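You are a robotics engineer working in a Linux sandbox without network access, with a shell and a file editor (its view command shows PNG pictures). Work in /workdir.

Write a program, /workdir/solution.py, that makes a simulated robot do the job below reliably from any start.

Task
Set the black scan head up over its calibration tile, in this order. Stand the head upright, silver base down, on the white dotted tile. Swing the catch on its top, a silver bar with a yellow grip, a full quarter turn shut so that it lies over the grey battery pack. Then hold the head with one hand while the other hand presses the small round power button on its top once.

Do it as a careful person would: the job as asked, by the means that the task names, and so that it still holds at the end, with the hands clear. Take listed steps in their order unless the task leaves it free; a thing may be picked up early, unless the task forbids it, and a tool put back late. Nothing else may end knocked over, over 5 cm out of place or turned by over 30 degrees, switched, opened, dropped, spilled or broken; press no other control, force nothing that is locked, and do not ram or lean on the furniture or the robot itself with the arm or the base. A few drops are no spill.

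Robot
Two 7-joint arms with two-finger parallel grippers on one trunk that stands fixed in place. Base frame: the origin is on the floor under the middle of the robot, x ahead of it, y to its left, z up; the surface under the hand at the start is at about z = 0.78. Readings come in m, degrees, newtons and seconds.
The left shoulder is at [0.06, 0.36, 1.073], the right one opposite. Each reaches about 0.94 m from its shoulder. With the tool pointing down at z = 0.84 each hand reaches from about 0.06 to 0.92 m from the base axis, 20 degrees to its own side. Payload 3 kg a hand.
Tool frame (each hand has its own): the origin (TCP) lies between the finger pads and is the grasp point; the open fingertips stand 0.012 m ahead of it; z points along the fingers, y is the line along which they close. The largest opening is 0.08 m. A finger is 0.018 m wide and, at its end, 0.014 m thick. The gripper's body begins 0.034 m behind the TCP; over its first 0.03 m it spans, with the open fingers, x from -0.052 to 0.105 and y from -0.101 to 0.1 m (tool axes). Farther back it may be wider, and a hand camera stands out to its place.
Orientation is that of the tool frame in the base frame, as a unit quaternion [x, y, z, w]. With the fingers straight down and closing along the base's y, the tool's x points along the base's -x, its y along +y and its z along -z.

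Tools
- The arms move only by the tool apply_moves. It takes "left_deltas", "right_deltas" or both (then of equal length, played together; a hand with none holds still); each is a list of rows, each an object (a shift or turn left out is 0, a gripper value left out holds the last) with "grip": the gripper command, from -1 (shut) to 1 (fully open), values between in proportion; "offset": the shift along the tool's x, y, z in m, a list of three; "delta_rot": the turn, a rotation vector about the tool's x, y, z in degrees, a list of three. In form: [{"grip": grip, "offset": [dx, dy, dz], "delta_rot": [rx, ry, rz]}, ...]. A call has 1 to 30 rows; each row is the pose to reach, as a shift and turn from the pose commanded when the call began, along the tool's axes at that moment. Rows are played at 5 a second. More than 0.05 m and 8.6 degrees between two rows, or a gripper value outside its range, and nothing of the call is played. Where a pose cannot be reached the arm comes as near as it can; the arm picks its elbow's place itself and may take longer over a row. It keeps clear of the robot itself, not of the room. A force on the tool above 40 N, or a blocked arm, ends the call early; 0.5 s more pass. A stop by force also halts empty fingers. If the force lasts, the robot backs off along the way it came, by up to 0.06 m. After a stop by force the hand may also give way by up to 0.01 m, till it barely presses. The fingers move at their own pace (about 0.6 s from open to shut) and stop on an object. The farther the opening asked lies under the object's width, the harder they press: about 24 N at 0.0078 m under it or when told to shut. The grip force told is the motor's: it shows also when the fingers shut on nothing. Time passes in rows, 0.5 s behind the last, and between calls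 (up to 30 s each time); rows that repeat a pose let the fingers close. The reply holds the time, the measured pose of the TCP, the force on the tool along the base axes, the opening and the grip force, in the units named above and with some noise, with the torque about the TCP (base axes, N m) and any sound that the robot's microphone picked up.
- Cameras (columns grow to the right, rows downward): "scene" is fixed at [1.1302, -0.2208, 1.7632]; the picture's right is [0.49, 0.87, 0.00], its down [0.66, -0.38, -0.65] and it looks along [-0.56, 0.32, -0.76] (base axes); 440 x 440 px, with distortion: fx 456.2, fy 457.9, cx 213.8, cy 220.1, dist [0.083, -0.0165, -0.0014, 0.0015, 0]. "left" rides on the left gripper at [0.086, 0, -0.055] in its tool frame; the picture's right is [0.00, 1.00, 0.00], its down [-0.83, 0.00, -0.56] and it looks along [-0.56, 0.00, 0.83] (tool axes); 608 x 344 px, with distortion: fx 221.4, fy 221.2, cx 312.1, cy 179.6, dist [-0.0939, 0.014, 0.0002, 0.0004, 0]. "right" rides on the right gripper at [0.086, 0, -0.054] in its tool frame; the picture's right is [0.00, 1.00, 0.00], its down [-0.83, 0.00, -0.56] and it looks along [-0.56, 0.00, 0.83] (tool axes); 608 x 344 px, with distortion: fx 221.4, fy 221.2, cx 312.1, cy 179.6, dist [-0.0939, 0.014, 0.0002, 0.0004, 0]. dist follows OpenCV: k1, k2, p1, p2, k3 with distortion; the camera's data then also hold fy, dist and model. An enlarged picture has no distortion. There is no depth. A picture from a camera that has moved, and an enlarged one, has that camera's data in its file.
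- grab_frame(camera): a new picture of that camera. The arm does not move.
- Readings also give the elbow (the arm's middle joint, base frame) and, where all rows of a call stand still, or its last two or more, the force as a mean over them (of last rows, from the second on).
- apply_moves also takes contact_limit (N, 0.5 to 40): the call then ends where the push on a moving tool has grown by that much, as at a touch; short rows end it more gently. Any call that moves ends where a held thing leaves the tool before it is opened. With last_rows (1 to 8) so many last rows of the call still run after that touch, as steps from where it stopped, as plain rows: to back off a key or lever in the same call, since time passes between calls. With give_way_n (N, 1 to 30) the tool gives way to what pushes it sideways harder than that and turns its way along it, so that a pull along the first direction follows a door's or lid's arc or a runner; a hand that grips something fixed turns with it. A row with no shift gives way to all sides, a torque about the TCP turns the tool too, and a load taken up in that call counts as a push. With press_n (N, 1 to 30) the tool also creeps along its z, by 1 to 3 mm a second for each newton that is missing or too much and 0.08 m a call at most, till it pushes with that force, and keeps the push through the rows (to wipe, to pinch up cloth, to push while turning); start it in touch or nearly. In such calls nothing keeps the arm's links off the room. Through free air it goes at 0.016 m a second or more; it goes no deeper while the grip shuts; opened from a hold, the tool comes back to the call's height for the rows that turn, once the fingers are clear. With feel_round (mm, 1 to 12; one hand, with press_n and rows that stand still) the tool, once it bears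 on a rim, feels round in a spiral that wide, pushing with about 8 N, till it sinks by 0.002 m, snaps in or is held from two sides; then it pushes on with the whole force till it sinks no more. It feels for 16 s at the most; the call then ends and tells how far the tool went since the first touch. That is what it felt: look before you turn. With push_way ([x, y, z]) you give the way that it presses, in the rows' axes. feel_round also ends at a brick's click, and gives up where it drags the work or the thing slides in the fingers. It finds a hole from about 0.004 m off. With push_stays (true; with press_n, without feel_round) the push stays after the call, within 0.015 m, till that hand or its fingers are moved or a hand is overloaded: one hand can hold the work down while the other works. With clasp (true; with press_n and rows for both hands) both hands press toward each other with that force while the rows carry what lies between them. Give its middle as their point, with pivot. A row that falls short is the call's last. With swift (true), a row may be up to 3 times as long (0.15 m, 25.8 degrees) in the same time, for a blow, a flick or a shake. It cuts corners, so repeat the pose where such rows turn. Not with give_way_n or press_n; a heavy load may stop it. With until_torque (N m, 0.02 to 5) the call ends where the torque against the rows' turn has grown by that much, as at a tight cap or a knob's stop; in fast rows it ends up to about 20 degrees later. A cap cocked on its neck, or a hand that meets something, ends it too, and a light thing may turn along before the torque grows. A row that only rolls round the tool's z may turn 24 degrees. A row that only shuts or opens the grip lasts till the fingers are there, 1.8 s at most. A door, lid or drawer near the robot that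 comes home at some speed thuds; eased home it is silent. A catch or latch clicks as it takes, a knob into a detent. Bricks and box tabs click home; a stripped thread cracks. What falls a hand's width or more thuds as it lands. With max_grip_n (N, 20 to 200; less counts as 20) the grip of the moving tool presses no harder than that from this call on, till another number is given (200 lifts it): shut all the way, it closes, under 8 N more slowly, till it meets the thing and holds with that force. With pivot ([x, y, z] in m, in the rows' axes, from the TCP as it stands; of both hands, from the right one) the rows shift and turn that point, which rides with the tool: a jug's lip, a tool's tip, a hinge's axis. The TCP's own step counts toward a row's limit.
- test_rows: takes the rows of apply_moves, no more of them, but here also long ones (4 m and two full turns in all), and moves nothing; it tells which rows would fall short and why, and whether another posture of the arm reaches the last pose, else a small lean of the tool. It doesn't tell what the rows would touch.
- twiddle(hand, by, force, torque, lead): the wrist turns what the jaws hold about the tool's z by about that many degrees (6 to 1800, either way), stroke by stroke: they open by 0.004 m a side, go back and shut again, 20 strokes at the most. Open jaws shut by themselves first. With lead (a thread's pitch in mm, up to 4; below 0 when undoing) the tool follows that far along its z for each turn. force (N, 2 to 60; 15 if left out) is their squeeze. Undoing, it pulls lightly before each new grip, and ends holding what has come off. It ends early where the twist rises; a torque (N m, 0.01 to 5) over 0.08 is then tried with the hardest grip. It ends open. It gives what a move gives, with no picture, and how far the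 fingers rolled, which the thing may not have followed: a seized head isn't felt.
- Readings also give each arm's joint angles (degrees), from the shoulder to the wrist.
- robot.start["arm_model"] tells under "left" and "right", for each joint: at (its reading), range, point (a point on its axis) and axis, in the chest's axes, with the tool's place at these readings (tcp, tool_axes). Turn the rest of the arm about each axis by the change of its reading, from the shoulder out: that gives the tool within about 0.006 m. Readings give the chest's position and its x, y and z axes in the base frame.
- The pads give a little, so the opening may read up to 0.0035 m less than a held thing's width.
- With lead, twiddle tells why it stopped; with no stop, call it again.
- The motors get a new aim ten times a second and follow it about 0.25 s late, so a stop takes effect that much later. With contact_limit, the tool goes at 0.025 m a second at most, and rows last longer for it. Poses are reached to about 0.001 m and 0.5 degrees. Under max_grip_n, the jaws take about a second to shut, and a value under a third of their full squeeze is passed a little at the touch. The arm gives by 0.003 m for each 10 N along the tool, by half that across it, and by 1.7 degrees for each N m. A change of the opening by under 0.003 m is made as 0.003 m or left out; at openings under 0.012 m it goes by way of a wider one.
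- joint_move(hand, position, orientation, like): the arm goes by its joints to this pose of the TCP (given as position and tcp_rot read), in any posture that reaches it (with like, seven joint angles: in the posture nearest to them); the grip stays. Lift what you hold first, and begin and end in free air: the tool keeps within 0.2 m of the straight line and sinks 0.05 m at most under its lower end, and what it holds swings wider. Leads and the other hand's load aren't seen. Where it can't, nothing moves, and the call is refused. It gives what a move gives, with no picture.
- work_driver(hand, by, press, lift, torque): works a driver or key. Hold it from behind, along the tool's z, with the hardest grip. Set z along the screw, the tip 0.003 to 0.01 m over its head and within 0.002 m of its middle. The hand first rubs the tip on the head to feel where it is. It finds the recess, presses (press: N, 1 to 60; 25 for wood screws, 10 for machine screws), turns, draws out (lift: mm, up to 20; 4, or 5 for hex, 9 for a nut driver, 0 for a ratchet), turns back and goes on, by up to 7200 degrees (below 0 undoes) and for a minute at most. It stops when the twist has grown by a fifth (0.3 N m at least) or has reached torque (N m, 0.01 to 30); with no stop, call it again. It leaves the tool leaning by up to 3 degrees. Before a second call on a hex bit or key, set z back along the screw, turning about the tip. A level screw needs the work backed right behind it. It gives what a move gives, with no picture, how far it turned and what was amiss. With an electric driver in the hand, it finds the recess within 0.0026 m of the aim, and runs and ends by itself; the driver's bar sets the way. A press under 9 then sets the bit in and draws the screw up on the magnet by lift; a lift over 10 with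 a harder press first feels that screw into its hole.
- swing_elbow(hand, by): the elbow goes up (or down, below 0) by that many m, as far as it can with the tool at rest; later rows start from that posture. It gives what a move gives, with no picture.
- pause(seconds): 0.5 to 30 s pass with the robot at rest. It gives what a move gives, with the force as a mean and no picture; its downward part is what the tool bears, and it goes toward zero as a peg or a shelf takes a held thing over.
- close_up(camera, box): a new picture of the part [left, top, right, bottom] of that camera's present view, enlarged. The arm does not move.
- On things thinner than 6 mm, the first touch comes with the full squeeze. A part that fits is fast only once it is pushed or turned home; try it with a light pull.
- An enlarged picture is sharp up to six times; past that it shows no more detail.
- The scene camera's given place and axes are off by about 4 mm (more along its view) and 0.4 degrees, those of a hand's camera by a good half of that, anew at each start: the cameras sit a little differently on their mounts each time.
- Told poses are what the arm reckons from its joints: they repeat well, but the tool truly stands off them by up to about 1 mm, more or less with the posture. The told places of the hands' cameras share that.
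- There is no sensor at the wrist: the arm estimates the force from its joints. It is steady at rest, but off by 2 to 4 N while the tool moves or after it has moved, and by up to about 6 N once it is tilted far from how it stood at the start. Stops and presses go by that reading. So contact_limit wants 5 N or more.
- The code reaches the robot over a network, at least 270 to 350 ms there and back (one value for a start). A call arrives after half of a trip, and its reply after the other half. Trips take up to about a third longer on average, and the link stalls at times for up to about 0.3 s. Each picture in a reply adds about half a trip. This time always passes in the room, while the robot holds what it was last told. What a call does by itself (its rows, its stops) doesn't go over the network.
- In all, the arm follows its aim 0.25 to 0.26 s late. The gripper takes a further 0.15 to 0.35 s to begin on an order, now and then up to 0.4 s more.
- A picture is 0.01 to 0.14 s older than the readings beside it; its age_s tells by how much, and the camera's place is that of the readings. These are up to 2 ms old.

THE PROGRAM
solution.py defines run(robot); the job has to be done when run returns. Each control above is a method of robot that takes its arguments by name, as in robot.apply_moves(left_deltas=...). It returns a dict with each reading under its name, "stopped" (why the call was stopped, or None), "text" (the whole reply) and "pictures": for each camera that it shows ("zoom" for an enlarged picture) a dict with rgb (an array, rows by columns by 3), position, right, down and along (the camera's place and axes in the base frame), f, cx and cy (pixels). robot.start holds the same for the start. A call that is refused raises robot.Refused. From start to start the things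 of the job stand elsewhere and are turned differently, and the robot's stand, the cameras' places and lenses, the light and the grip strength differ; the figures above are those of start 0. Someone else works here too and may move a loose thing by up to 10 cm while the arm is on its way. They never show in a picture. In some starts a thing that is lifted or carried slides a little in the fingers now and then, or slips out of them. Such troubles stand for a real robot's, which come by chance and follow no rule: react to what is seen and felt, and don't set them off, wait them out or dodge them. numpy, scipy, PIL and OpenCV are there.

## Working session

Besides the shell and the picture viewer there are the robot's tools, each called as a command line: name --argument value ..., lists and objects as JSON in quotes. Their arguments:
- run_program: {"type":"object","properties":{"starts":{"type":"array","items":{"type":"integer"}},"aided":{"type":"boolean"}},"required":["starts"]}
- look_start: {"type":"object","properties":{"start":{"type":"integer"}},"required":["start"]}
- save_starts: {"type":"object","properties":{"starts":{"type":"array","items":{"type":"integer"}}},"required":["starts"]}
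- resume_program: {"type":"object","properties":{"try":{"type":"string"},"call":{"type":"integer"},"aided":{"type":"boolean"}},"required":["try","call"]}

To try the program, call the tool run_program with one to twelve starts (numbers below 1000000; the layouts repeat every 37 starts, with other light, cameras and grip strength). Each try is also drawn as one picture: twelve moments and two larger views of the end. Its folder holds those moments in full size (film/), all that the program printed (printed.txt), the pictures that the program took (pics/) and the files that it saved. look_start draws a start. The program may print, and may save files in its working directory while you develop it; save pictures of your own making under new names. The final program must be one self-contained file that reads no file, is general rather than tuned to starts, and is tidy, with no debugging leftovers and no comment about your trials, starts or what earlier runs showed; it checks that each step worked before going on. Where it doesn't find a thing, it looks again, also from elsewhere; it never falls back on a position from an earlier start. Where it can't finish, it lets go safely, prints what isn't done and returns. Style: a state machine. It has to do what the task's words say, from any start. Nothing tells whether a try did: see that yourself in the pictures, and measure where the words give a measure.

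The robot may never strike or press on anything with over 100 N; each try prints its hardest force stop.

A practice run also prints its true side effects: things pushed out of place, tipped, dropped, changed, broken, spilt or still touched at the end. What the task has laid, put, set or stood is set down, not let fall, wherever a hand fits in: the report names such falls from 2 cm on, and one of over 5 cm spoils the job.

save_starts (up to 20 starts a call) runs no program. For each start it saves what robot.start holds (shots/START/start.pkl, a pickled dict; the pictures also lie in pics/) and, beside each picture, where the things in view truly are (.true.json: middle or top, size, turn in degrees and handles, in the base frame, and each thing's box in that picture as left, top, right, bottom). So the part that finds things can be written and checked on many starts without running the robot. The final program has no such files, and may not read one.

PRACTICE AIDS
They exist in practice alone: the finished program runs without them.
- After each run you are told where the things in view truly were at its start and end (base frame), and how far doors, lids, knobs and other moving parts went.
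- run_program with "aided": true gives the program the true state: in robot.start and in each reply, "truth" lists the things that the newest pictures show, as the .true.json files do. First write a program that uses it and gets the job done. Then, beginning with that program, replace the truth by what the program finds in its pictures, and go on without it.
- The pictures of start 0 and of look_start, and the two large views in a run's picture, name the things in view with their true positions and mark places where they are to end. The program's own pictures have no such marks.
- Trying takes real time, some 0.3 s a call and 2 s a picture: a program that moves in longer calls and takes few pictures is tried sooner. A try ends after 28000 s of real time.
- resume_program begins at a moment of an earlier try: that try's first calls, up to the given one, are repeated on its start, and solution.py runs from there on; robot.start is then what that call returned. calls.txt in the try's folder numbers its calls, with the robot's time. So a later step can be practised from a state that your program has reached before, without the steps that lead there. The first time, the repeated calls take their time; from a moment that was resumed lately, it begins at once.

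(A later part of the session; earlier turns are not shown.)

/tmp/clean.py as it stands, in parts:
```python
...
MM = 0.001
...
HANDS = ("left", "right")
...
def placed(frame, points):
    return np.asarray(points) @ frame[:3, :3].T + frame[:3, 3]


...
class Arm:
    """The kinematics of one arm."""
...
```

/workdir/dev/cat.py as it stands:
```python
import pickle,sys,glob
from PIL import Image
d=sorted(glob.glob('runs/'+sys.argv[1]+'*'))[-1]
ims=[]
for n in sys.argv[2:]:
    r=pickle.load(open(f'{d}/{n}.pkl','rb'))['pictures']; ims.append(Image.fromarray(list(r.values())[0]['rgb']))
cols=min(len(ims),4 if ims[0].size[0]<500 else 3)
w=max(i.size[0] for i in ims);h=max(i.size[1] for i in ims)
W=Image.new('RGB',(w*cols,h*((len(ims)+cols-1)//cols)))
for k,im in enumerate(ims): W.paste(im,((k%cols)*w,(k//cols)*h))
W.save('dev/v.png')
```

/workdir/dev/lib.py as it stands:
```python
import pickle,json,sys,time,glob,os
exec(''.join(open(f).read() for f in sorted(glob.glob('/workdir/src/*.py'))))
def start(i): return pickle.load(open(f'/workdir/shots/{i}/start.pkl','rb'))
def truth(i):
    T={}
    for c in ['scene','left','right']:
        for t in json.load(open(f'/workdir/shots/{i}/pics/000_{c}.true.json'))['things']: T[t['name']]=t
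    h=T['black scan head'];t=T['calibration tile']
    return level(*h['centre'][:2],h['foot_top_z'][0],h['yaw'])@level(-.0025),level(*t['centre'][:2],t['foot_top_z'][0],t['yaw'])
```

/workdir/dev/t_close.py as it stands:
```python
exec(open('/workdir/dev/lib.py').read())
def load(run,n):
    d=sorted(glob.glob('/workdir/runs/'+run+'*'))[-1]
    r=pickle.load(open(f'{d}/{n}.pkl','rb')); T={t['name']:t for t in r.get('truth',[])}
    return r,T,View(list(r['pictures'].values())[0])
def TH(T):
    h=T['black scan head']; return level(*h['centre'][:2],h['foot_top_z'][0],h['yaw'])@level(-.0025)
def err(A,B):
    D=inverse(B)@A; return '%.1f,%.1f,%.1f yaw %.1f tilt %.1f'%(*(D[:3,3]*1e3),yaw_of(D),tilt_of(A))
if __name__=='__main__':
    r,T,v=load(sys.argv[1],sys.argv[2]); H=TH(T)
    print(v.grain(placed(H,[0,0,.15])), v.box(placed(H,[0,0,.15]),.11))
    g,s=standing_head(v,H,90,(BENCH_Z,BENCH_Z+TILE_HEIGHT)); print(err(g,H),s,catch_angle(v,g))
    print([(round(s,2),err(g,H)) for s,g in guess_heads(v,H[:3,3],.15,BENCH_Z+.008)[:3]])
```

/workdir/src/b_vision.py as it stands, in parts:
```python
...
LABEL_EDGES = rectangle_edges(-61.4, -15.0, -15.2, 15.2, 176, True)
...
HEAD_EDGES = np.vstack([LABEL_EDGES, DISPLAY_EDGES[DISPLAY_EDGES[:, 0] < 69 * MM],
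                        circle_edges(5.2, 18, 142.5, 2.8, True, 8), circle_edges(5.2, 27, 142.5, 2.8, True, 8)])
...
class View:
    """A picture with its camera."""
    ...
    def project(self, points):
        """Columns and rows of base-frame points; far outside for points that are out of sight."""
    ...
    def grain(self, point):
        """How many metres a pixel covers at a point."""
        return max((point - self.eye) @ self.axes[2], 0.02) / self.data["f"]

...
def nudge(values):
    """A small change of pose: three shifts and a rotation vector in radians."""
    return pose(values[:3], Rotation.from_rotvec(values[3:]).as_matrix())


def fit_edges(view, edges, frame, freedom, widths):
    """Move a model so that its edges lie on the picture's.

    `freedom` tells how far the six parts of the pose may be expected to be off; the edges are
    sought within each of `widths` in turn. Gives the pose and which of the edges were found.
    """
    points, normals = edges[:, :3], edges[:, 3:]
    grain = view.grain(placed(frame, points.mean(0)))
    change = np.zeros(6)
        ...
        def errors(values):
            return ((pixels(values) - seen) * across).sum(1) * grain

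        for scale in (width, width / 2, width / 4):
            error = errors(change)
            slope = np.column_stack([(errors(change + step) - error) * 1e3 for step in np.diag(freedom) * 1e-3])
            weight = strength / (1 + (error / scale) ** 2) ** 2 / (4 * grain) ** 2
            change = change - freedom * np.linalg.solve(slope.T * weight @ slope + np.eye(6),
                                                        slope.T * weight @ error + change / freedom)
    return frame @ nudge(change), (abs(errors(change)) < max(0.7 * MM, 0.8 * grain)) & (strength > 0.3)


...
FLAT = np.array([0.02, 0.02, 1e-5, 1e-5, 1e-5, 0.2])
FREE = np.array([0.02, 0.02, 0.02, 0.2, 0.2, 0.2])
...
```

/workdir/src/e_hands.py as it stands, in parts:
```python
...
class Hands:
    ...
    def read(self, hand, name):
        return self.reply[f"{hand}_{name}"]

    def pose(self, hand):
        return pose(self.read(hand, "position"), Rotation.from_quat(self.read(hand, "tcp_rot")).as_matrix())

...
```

View /workdir/dev/v.png

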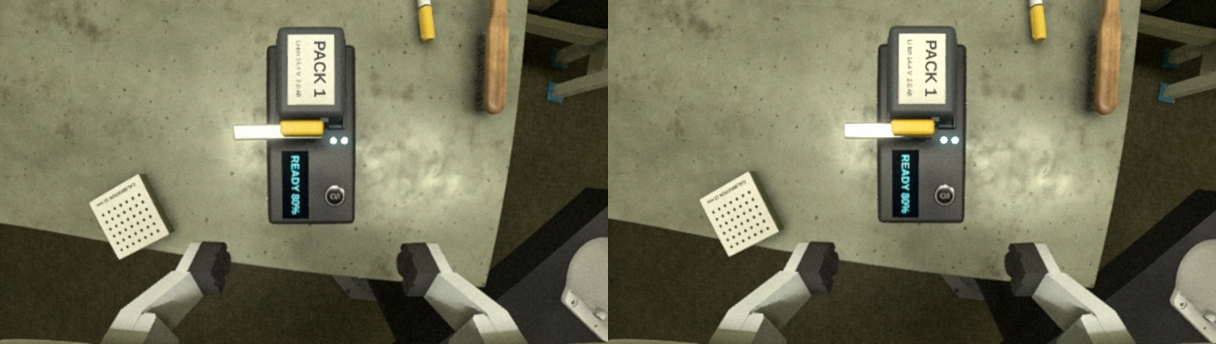

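```bash
cd /workdir; cat > dev/t_res.py <<'E'
exec(open('/workdir/dev/t_close.py').read().split("if __name__")[0])
src=open('/workdir/src/b_vision.py').read()
s=src[src.index('def fit_edges'):src.index('CLOSE = ')].replace('def fit_edges','def fe').replace('return frame @ nudge(change), (abs(errors(change)) < max(0.7 * MM, 0.8 * grain)) & (strength > 0.3)','return frame@nudge(change), errors(change), strength')
exec(s)
np.set_printoptions(linewidth=200,precision=1,suppress=True)
r,T,v=load(sys.argv[1],sys.argv[2]); H=TH(T)
for fr in (FLAT,FREE):
    g,e,st=fe(v,HEAD_EDGES,H,fr,(2.5*MM,1.5*MM,1.5*MM)); print(err(g,H))
    n=len(LABEL_EDGES); print(e[:n]*1e3); print(e[n:]*1e3); print(st[:n].min())
E
python3 dev/t_res.py 015_start38 p008;python3 dev/t_res.py 015_start40 p025
```

```text
0.1,1.1,0.0 yaw -0.0 tilt 0.0
[-0.4 -0.4 -0.4 -0.4 -0.4 -0.4 -0.3 -0.2 -0.3 -0.3 -0.3 -0.4 -0.4 -0.4 -0.4 -0.4 -0.5 -0.5 -0.5 -0.6 -0.5 -0.6 -0.3 -0.3 -0.4 -0.4 -0.4 -0.3 -0.3 -0.3 -0.4 -0.3 -0.3 -0.4 -0.4 -0.3 -0.4 -0.3 -0.2
 -0.2 -0.3 -0.2 -0.2 -0.2 -1.2 -1.2 -1.2 -1.2 -1.2 -1.1 -1.2 -1.2 -1.2 -1.1 -1.1 -1.2 -1.1 -1.1 -0.1 -0.1  0.1  0.1  0.1  0.1  0.  -0.   0.   0.   0.1  0.1 -0.  -0. ]
[ 0.2  0.2  0.2  0.3  0.3  0.1  0.1  0.2  0.1 -0.1 -0.1 -0.1 -0.  -0.1 -0.1 -0.  -0.   0.   0.   0.1  0.1  0.   0.1  0.1  0.2  0.2  0.2  0.1  0.1  0.2  0.1  0.2  0.1  0.1  0.1  0.1  0.1  0.1  0.
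  0.1  0.1 -0.   0.   0.   0.   0.  -0.  -0.  -0.1  0.   0.   0.1  0.   0.1 -0.  -0.  -0.1 -0.1 -0.1 -0.1 -0.1 -0.1 -0.1 -0.1 -0.3 -0.2 -0.1  0.1  0.   0.1 -0.  -0.3 -0.4 -0.3 -0.1 -0.2 -0.   0.1
 -0.  -0.3]
1.0
-1.1,1.8,2.3 yaw -0.0 tilt 0.7
[-0.1  0.  -0.1 -0.  -0.1 -0.1 -0.   0.1  0.1  0.   0.1 -0.  -0.1  0.  -0.1 -0.1 -0.2 -0.2 -0.2 -0.2 -0.2 -0.2 -0.1 -0.1 -0.1 -0.1 -0.1 -0.  -0.  -0.  -0.1 -0.1 -0.1 -0.1 -0.1 -0.1 -0.1 -0.1  0.
  0.  -0.   0.   0.   0.  -0.  -0.  -0.  -0.  -0.  -0.  -0.  -0.  -0.   0.   0.   0.   0.   0.1 -0.  -0.   0.1  0.1  0.1  0.   0.  -0.   0.  -0.   0.   0.1  0.  -0. ]
[ 0.   0.  -0.   0.1  0.1 -0.1 -0.1 -0.  -0.  -0.2 -0.2 -0.2 -0.2 -0.2 -0.2 -0.2 -0.2 -0.1 -0.1 -0.  -0.1 -0.1  0.   0.   0.   0.1  0.1  0.1  0.1  0.1  0.1  0.1  0.1  0.   0.1  0.1  0.   0.  -0.
  0.  -0.  -0.  -0.  -0.  -0.  -0.  -0.1 -0.1 -0.1 -0.   0.   0.   0.  -0.   0.1  0.1  0.   0.1  0.1  0.  -0.   0.  -0.  -0.  -0.3  0.   0.2  0.3  0.1 -0.  -0.3 -0.4 -0.3 -0.   0.3  0.1  0.  -0.1
 -0.4 -0.5]
1.0
-1.3,-3.8,0.0 yaw 0.5 tilt 0.0
[ 0.8  0.8  0.8  0.7  0.7  0.7  0.7  0.7  0.7  0.7  0.6  0.6  0.6  0.6  0.6  0.6  0.6  0.5  0.5  0.5  0.5  0.5 -0.8 -0.8 -0.8 -0.8 -0.8 -0.7 -0.7 -0.  -0.   0.   0.1  0.1  0.   0.   0.   0.   0.1
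  0.1  0.2  0.1  0.   0.1 -0.1 -0.1 -0.1 -0.1 -0.1 -0.  -0.  -0.   0.   0.   0.   0.   0.1  0.1  0.1  0.1  0.1  0.1  0.1  0.3  0.3  0.3  0.2  0.3  0.3  0.2  0.3  0.2]
[ 0.   0.  -0.   0.   0.   0.   0.   0.   0.   0.1  0.1  0.  -0.  -0.1 -0.   0.1  0.   0.1  0.   0.   0.1  0.1  0.1  0.   0.  -0.  -0.   0.1  0.1  0.  -0.  -0.  -0.   0.   0.1  0.   0.   0.1 -0.
  0.  -0.  -0.  -0.  -0.   0.1  0.1  0.   0.  -0.  -0.  -0.1 -0.1  0.  -0.   0.  -0.1 -0.1 -0.1 -0.1 -0.1 -0.2 -0.1 -0.1 -0.  -0.7 -0.7 -0.4 -0.3  0.1  0.4  0.2 -0.2 -0.6 -0.9 -0.8 -0.4  0.4  0.6
  0.4 -0.1]
0.0
1.1,-13.0,-0.4 yaw -1.1 tilt 4.6
[-0.3 -0.3 -0.3 -0.3 -0.3 -0.3 -0.3 -0.3 -0.3 -0.3 -0.3 -0.3 -0.3 -0.3 -0.3 -0.3 -0.3 -0.3 -0.3 -0.3 -0.3 -0.3  0.3 -0.2 -0.2 -0.1 -0.3 -0.5 -0.4 -0.5 -0.6 -0.6 -0.6 -0.7 -0.7 -0.5 -0.7 -0.8 -0.8
 -0.9 -0.9 -1.1 -1.  -1.  -0.  -0.  -0.  -0.  -0.1 -0.1 -0.1 -0.1 -0.1 -0.1 -0.1 -0.1 -0.1 -0.1 -0.  -0.  -0.  -0.2 -0.1 -0.   0.2  0.3  0.4  0.6  0.7  0.8  0.9 -0.4]
[ 0.6  0.5  0.4  0.4  0.3  0.3  0.2  0.1  0.1  0.  -0.  -0.1 -0.2 -0.3 -0.4 -0.4 -0.4 -0.5 -0.6 -0.6 -0.7 -0.8 -0.8 -0.9 -1.  -1.1 -1.2 -1.2 -1.1 -1.2 -1.2 -1.1 -1.  -0.9 -0.8 -0.7 -0.7 -0.6 -0.6
 -0.6 -0.5 -0.4 -0.4 -0.3 -0.1 -0.1 -0.1 -0.   0.   0.1  0.1  0.2  0.3  0.3 -0.9 -0.9 -0.8 -0.7 -0.6 -0.6 -0.5 -0.4 -0.3 -0.2  0.7  1.4  1.5  1.  -0.4 -1.4 -1.6 -1.   1.1  1.4  1.3  0.7 -0.8 -1.5
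 -1.5 -0.4]
0.0
```

```bash
cd /workdir; python3 dev/cat.py 015_start40 p025 p036;python3 dev/t_close.py 015_start40 p025; python3 dev/t_close.py 015_start40 p036; head -30 runs/015_start40/log.txt
```

```text
0.0007547788979079898 [54, 0, 569, 291]
-1.5,-3.0,0.0 yaw -0.0 tilt 0.0 0.0 82.0
[(np.float32(0.49), '14.2,60.2,8.0 yaw -88.0 tilt 0.0'), (np.float32(0.42), '107.8,-20.6,8.0 yaw -178.0 tilt 0.0'), (np.float32(0.4), '48.4,-62.0,8.0 yaw 134.0 tilt 0.0')]
0.0007793143705261283 [67, 0, 566, 282]
-2.8,0.1,0.0 yaw 0.3 tilt 0.0 0.8055555555555556 90.0
[(np.float32(0.98), '-4.1,-1.7,8.0 yaw 2.0 tilt 0.0'), (np.float32(0.4), '85.6,40.2,8.0 yaw -172.0 tilt 0.0'), (np.float32(0.39), '-45.1,-54.0,8.0 yaw 176.0 tilt 0.0')]
0 survey  t=0 real 0
1   tile left ('d0.74', '10,7,-0 0.3')
3   tile right None
4   head left ('d0.58', '-3,2,0 1.1', 'tilt 0', 86.0, True) (0, 90.0)
4 drag_tile left t=0 real 10
10   tile left ('d0.33', '-1,-2,0 0.6')
19   tile left ('d0.32', '-1,-3,0 0.5')
20 carry_head left t=46 real 43
25   head left None (0, 90.0)
25   TROUBLE the head is not to be seen where it should be
25 recover  t=55 real 53
26 survey  t=58 real 55
30   tile left ('d0.51', '1,3,0 0.5')
31   tile right ('d1.01', '3,1,0 0.1')
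32   head left ('d0.48', '-1,-4,0 0.6', 'tilt 0', 86.0, True) (0, 90.0)
32 carry_head left t=58 real 63
36   head left None (0, 90.0)
36   TROUBLE the head is not to be seen where it should be
36 recover  t=66 real 69
37 survey  t=69 real 72
41   tile left ('d0.53', '6,-0,-0 0.6')
42   tile right ('d1.01', '3,0,0 0.1')
43   head left ('d0.47', '-4,-0,0 0.5', 'tilt 0', 90.0, True) (0, 90.0)
43 carry_head left t=69 real 80
47   head left None (0, 90.0)
47   TROUBLE the head is not to be seen where it should be
47 recover  t=76 real 85
48 survey  t=80 real 87
52   tile left ('d0.53', '5,-1,-0 0.5')
53   tile right ('d1.01', '3,0,0 0.1')
```

View /workdir/dev/v.png

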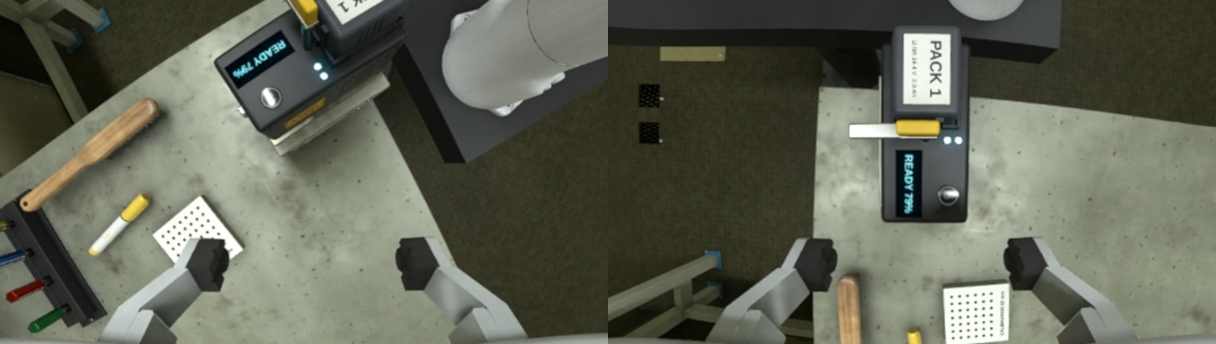

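```bash
cd /workdir; cat > dev/hist.py <<'E'
import pickle,sys,glob
d=sorted(glob.glob('/workdir/runs/'+sys.argv[1]+'*'))[-1]
for f in sorted(glob.glob(d+'/p*.pkl'))[:int(sys.argv[2]) if len(sys.argv)>2 else 999]:
    r=pickle.load(open(f,'rb')); T={t['name']:t for t in r.get('truth',[])}
    h=T.get('black scan head');t=T.get('calibration tile')
    print(f[-8:],list(r['pictures']),h and (h['centre'],h['yaw'],h['tilt']),t and (t['centre'],t['yaw']))
E
python3 dev/hist.py 015_start40 12; head -26 runs/015_start40/calls.txt; ls runs/015_start40/film
```

```text
p001.pkl ['zoom'] ([0.387, 0.344, 0.868], 60.0, 0) ([0.527, 0.894, 0.788], 179.0)
p002.pkl ['zoom'] ([0.387, 0.344, 0.868], 60.0, 0) ([0.527, 0.894, 0.788], 179.0)
p003.pkl ['zoom'] ([0.387, 0.344, 0.868], 60.0, 0) ([0.527, 0.894, 0.788], 179.0)
p004.pkl ['zoom'] ([0.387, 0.344, 0.868], 60.0, 0) ([0.527, 0.894, 0.788], 179.0)
p009.pkl ['left'] ([0.387, 0.344, 0.868], 60.0, 0) ([0.527, 0.894, 0.788], 179.0)
p010.pkl ['zoom'] ([0.387, 0.344, 0.868], 60.0, 0) ([0.527, 0.894, 0.788], 179.0)
p018.pkl ['left'] ([0.349, 0.279, 0.868], 4.0, 0) ([0.597, 0.381, 0.788], -172.0)
p019.pkl ['zoom'] ([0.349, 0.279, 0.868], 4.0, 0) ([0.597, 0.381, 0.788], -172.0)
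p025.pkl ['left'] ([0.349, 0.279, 0.868], 4.0, 0) ([0.597, 0.381, 0.788], -172.0)
p027.pkl ['left'] ([0.349, 0.279, 0.868], 4.0, 0) ([0.597, 0.381, 0.788], -172.0)
p028.pkl ['right'] ([0.349, 0.279, 0.868], 4.0, 0) ([0.597, 0.381, 0.788], -172.0)
p029.pkl ['scene'] ([0.349, 0.279, 0.868], 4.0, 0) ([0.597, 0.381, 0.788], -172.0)
1 0.7 s close_up
2 1.7 s close_up
3 2.2 s close_up
4 3.0 s close_up
5 12.2 s joint_move
6 17.2 s joint_move
7 17.4 s test_rows
8 19.1 s apply_moves
9 19.4 s grab_frame
10 19.9 s close_up
11 22.6 s apply_moves
12 25.6 s apply_moves
13 27.2 s apply_moves
14 34.1 s apply_moves
15 39.9 s apply_moves
16 41.3 s apply_moves
17 43.1 s apply_moves
18 43.4 s grab_frame
19 43.9 s close_up
20 46.0 s apply_moves
21 47.3 s joint_move
22 52.8 s joint_move
23 53.1 s test_rows
24 54.8 s apply_moves
25 55.0 s grab_frame
26 57.5 s apply_moves
00_0s.png
01_23s.png
02_40s.png
03_58s.png
04_64s.png
05_76s.png
06_87s.png
07_103s.png
08_114s.png
09_131s.png
10_146s.png
11_158s.png
```

View /workdir/runs/015_start40/film.png

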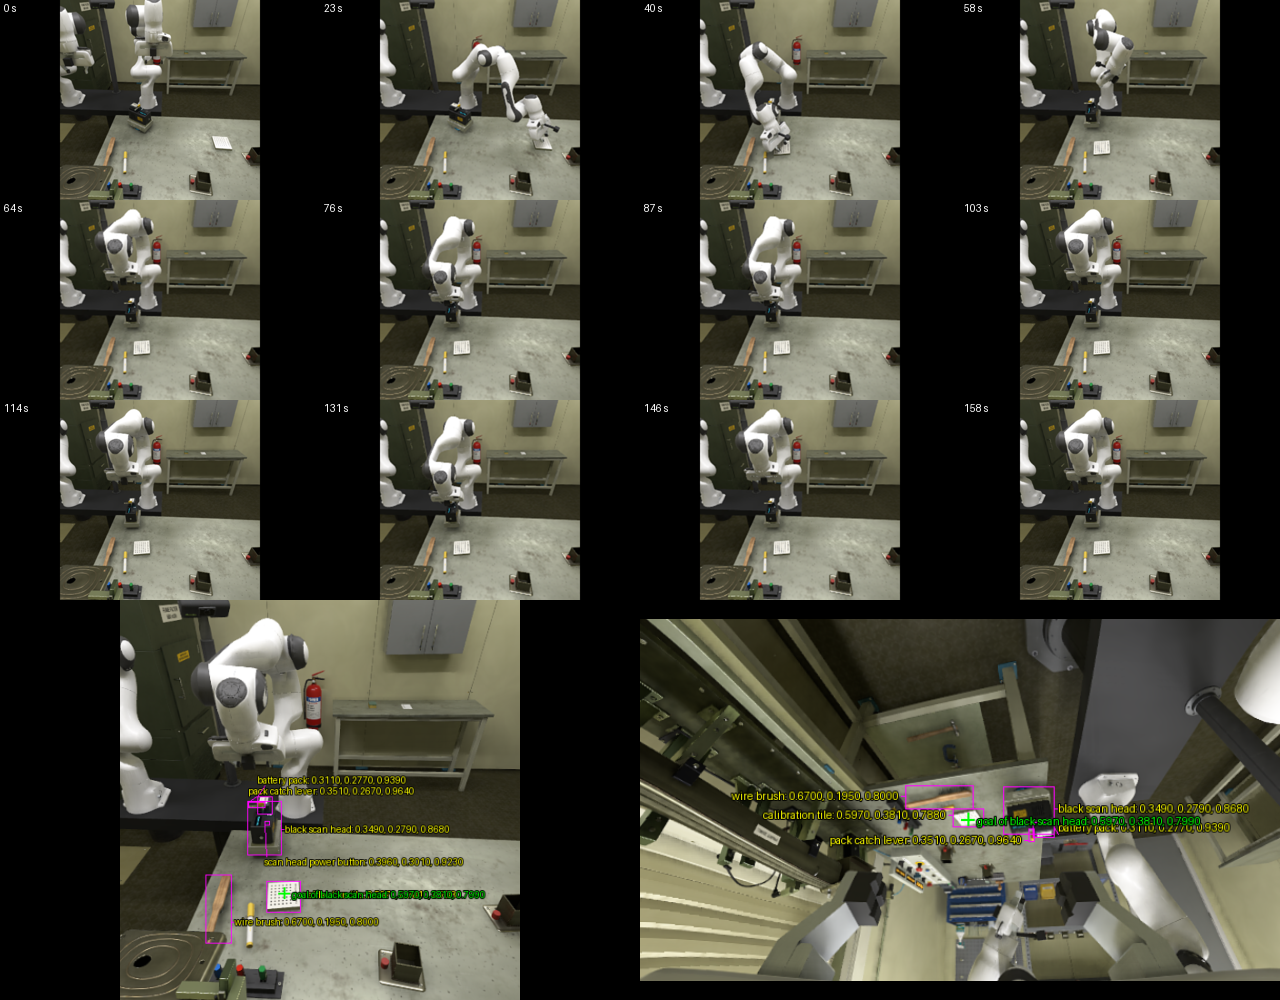

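```bash
cd /workdir; python3 -c "
from PIL import Image
a=[Image.open('runs/015_start40/film/'+n) for n in ('01_23s.png','02_40s.png')]
print(a[0].size)
w,h=a[0].size
W=Image.new('RGB',(2*w*2,h*2))
for k,i in enumerate(a): W.paste(i.resize((2*w,2*h),Image.LANCZOS),(k*2*w,0))
W.save('dev/v.png')
import pickle
for n in ('p009','p018'):
    r=pickle.load(open('runs/015_start40/'+n+'.pkl','rb')); print(r['text'][:900])
"; cat runs/015_start40/printed.txt
```

```text
(640, 400)
taken
taken
carry_head: the head is not to be seen where it should be
carry_head: the head is not to be seen where it should be
carry_head: the head is not to be seen where it should be
carry_head: the head is not to be seen where it should be
carry_head: the head is not to be seen where it should be
carry_head: the head is not to be seen where it should be
carry_head: the head is not to be seen where it should be
carry_head: the head is not to be seen where it should be
carry_head: the head is not to be seen where it should be
carry_head: the head is not to be seen where it should be
NOT done: the head stands on the tile
NOT done: the catch is shut
NOT done: the power button was pressed
NOT done: the tile is in its place
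```

View /workdir/dev/v.png

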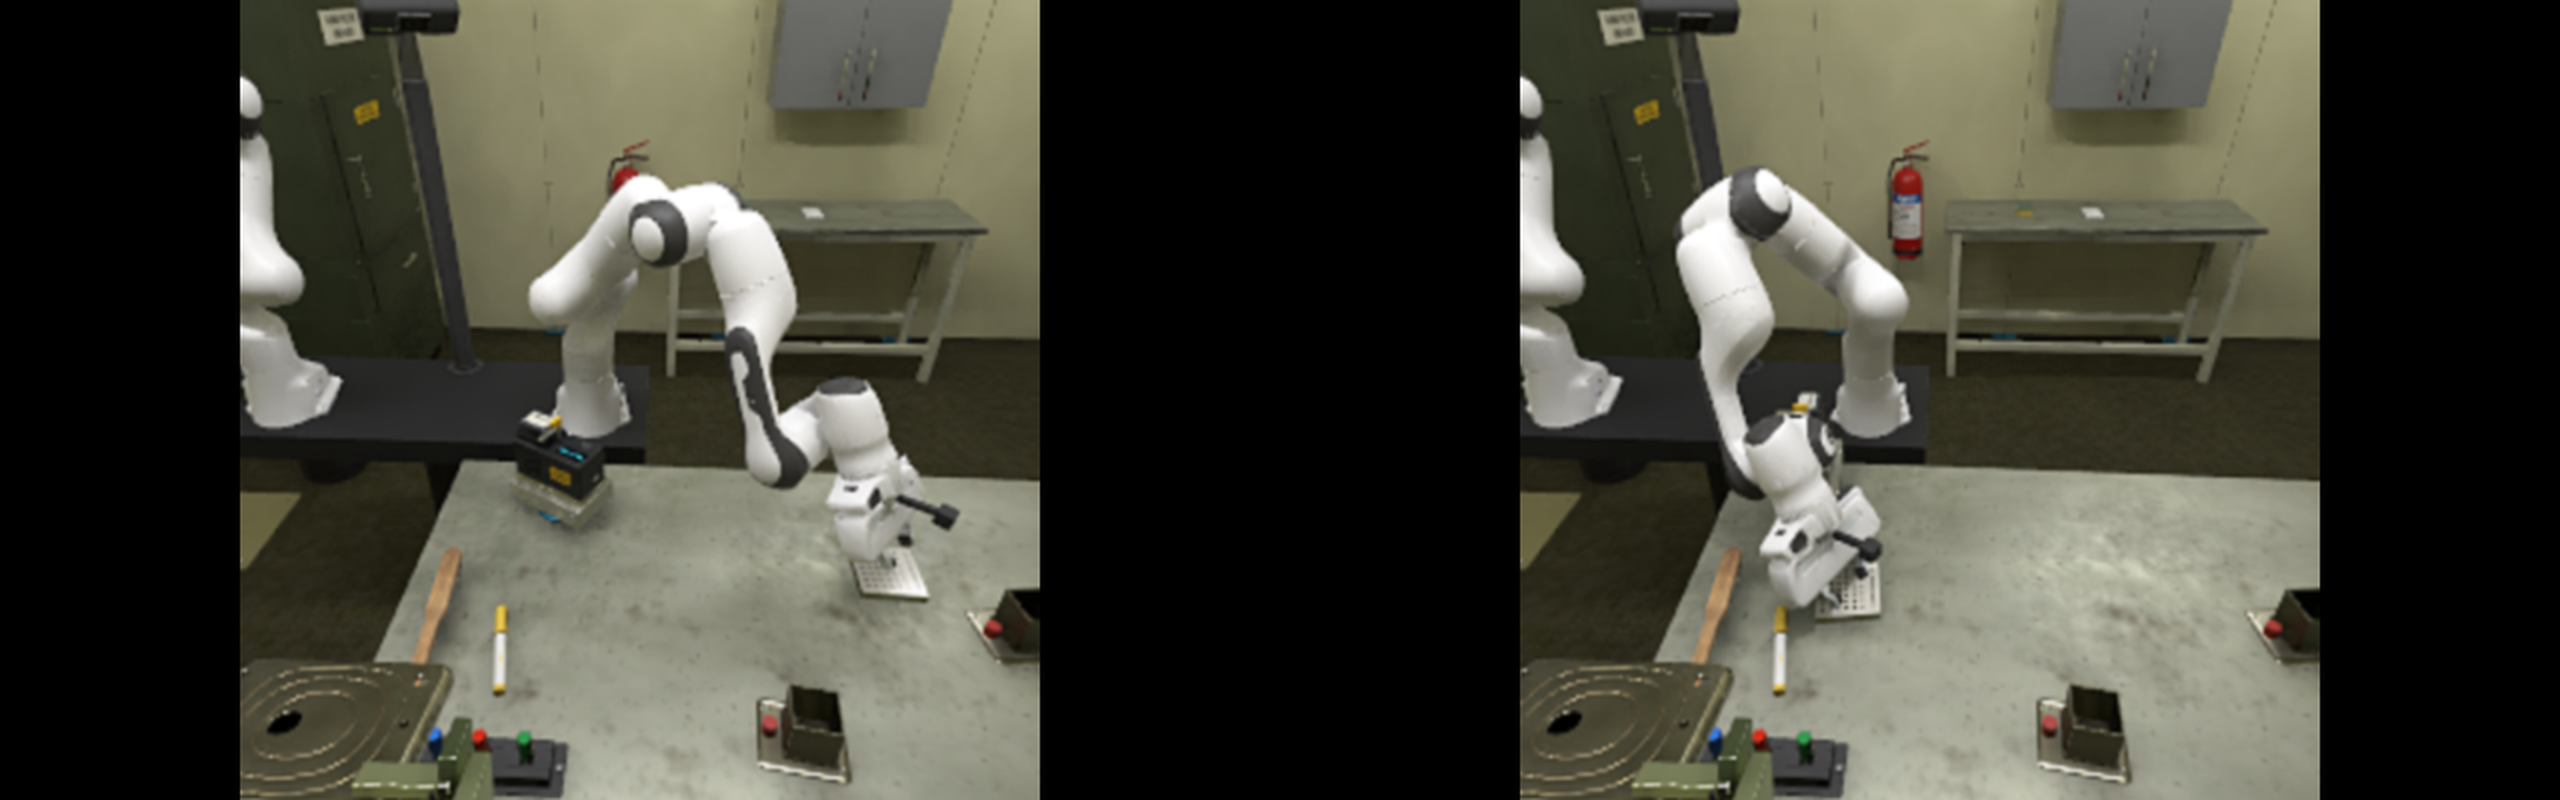

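```bash
cd /workdir; cat > dev/t_fk.py <<'E'
exec(open('/workdir/dev/t_close.py').read().split("if __name__")[0])
def fk(arm,q):
    T=np.eye(4); out=[]
    for j in range(7):
        R=Rotation.from_rotvec(arm.axes[j]*np.radians(q[j]-arm.at[j])).as_matrix()
        T=T@pose(arm.points[j]-R@arm.points[j],R); out.append(T)
    return out
if __name__=='__main__':
    st=start(3); ims=[]
    for run,n in (('015_start40','p029'),('015_start40','p040'),('015_start38','p012')):
        r,T,v=load(run,n); im=cv2.resize(v.data['rgb'],None,fx=2,fy=2,interpolation=cv2.INTER_CUBIC)
        for h in HANDS:
            arm=Arm(h,st); F=fk(arm,r[h+'_joint angles'])
            w=placed(F[4],arm.wrist); a=F[4][:3,:3]@arm.axes[5]; e=placed(F[3],arm.elbow)
            for c,rad,col in ((w,.06,(255,0,0)),(w+.07*a,.06,(0,255,0)),(w-.07*a,.06,(0,0,255)),(e,.065,(255,255,0))):
                p=v.project(c)*2; cv2.circle(im,(int(p[0]),int(p[1])),int(2*rad/v.grain(c)),col,1)
        ims.append(im)
    cv2.imwrite('dev/v.png',np.hstack(ims[::2])[...,::-1])
    print(arm.axes.round(2),arm.at,arm.wrist_back,arm.wrist_aside)
E
python3 dev/t_fk.py
```

```text
Traceback (most recent call last):
  File "/workdir/dev/t_fk.py", line 13, in <module>
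    arm=Arm(h,st); F=fk(arm,r[h+'_joint angles'])
                            ~^^^^^^^^^^^^^^^^^^^
KeyError: 'left_joint angles'
```

View /workdir/dev/v.png

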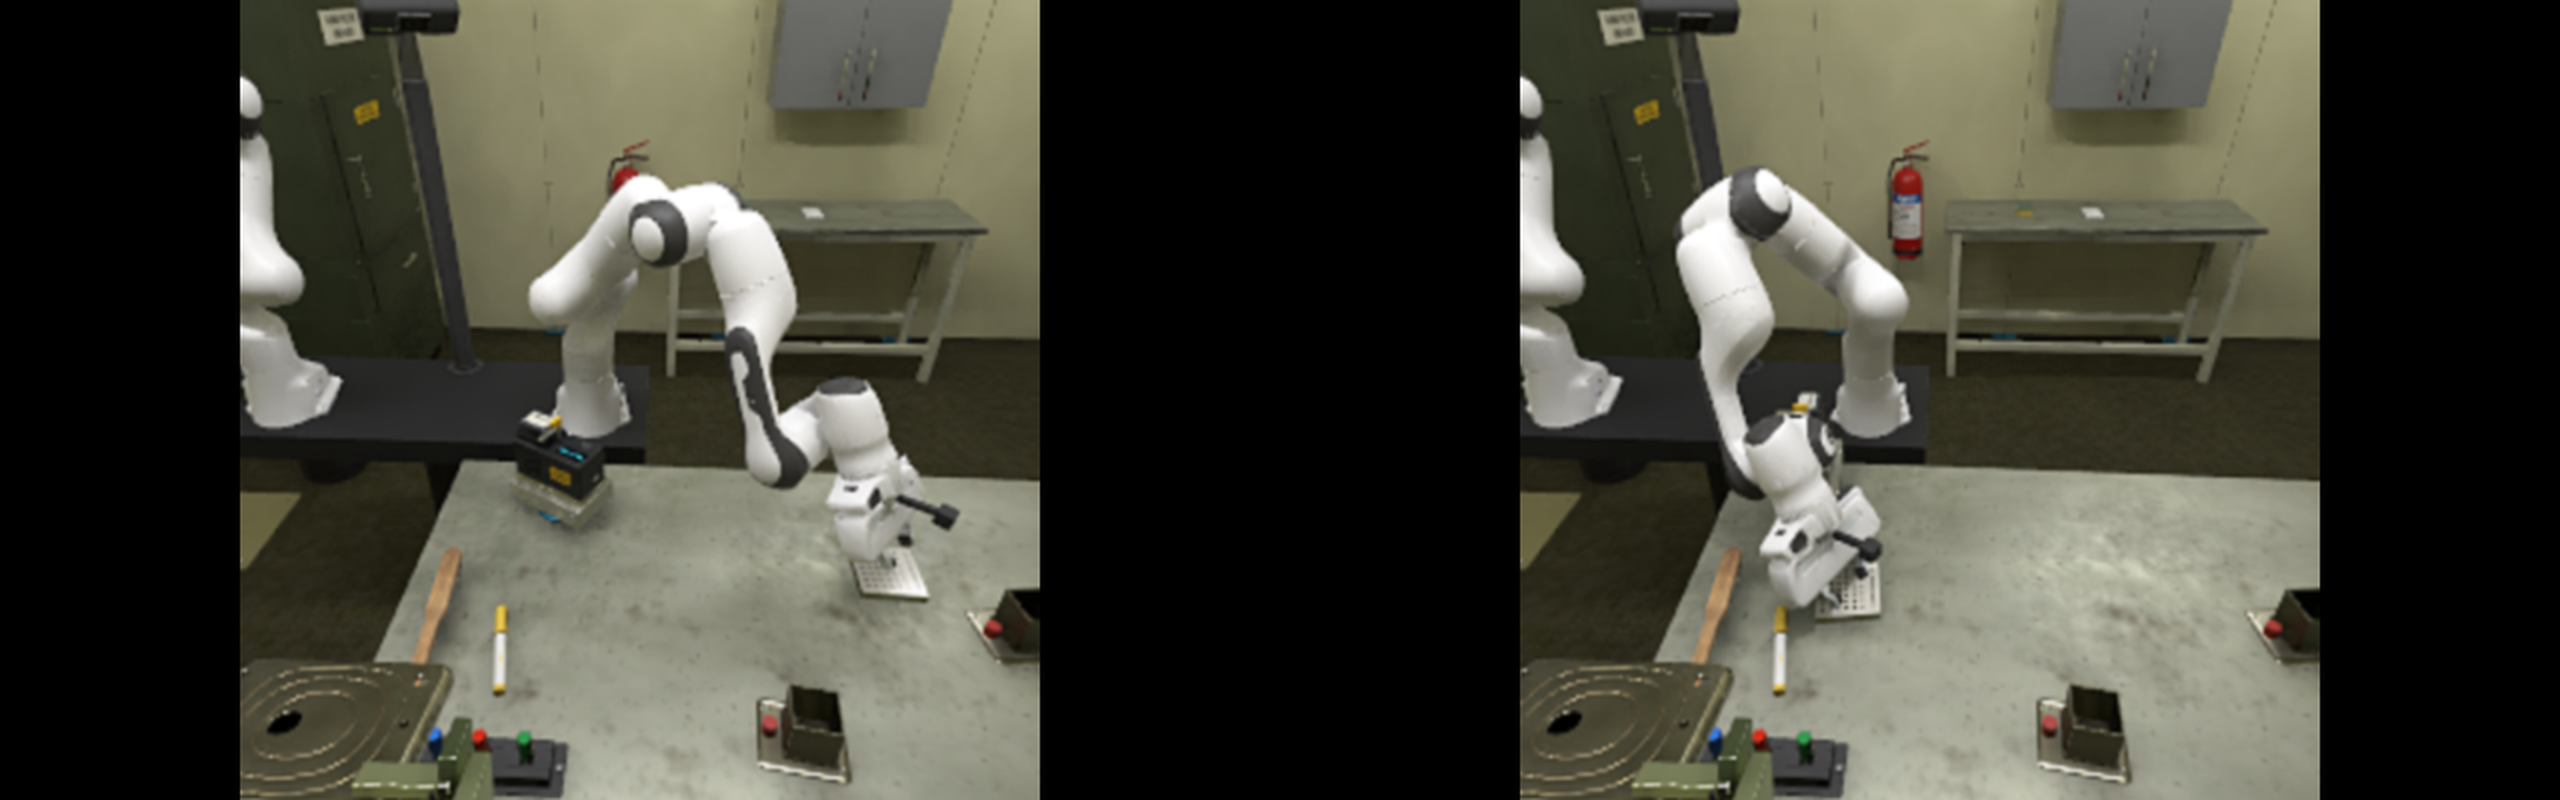

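```bash
cd /workdir; python3 - <<'E'
s=open('dev/t_fk.py').read()
s=s.replace("for run,n in (('015_start40','p029'),('015_start40','p040'),('015_start38','p012')):","for i in (3,5,9):")
s=s.replace("r,T,v=load(run,n);","r=st=start(i); v=View(r['pictures']['scene']);")
open('dev/t_fk.py','w').write(s)
E
python3 dev/t_fk.py
```

```text
[[ 0.    0.    1.  ]
 [-0.12  0.99  0.  ]
 [-0.07 -0.01  1.  ]
 [-0.19  0.98 -0.01]
 [ 0.98  0.19  0.09]
 [-0.19  0.98  0.  ]
 [ 0.    0.   -1.  ]] [ 6.81 -4.23  4.29 88.79  0.34 95.42 11.15] 0.20702409727050552 0.08801925323634045
```

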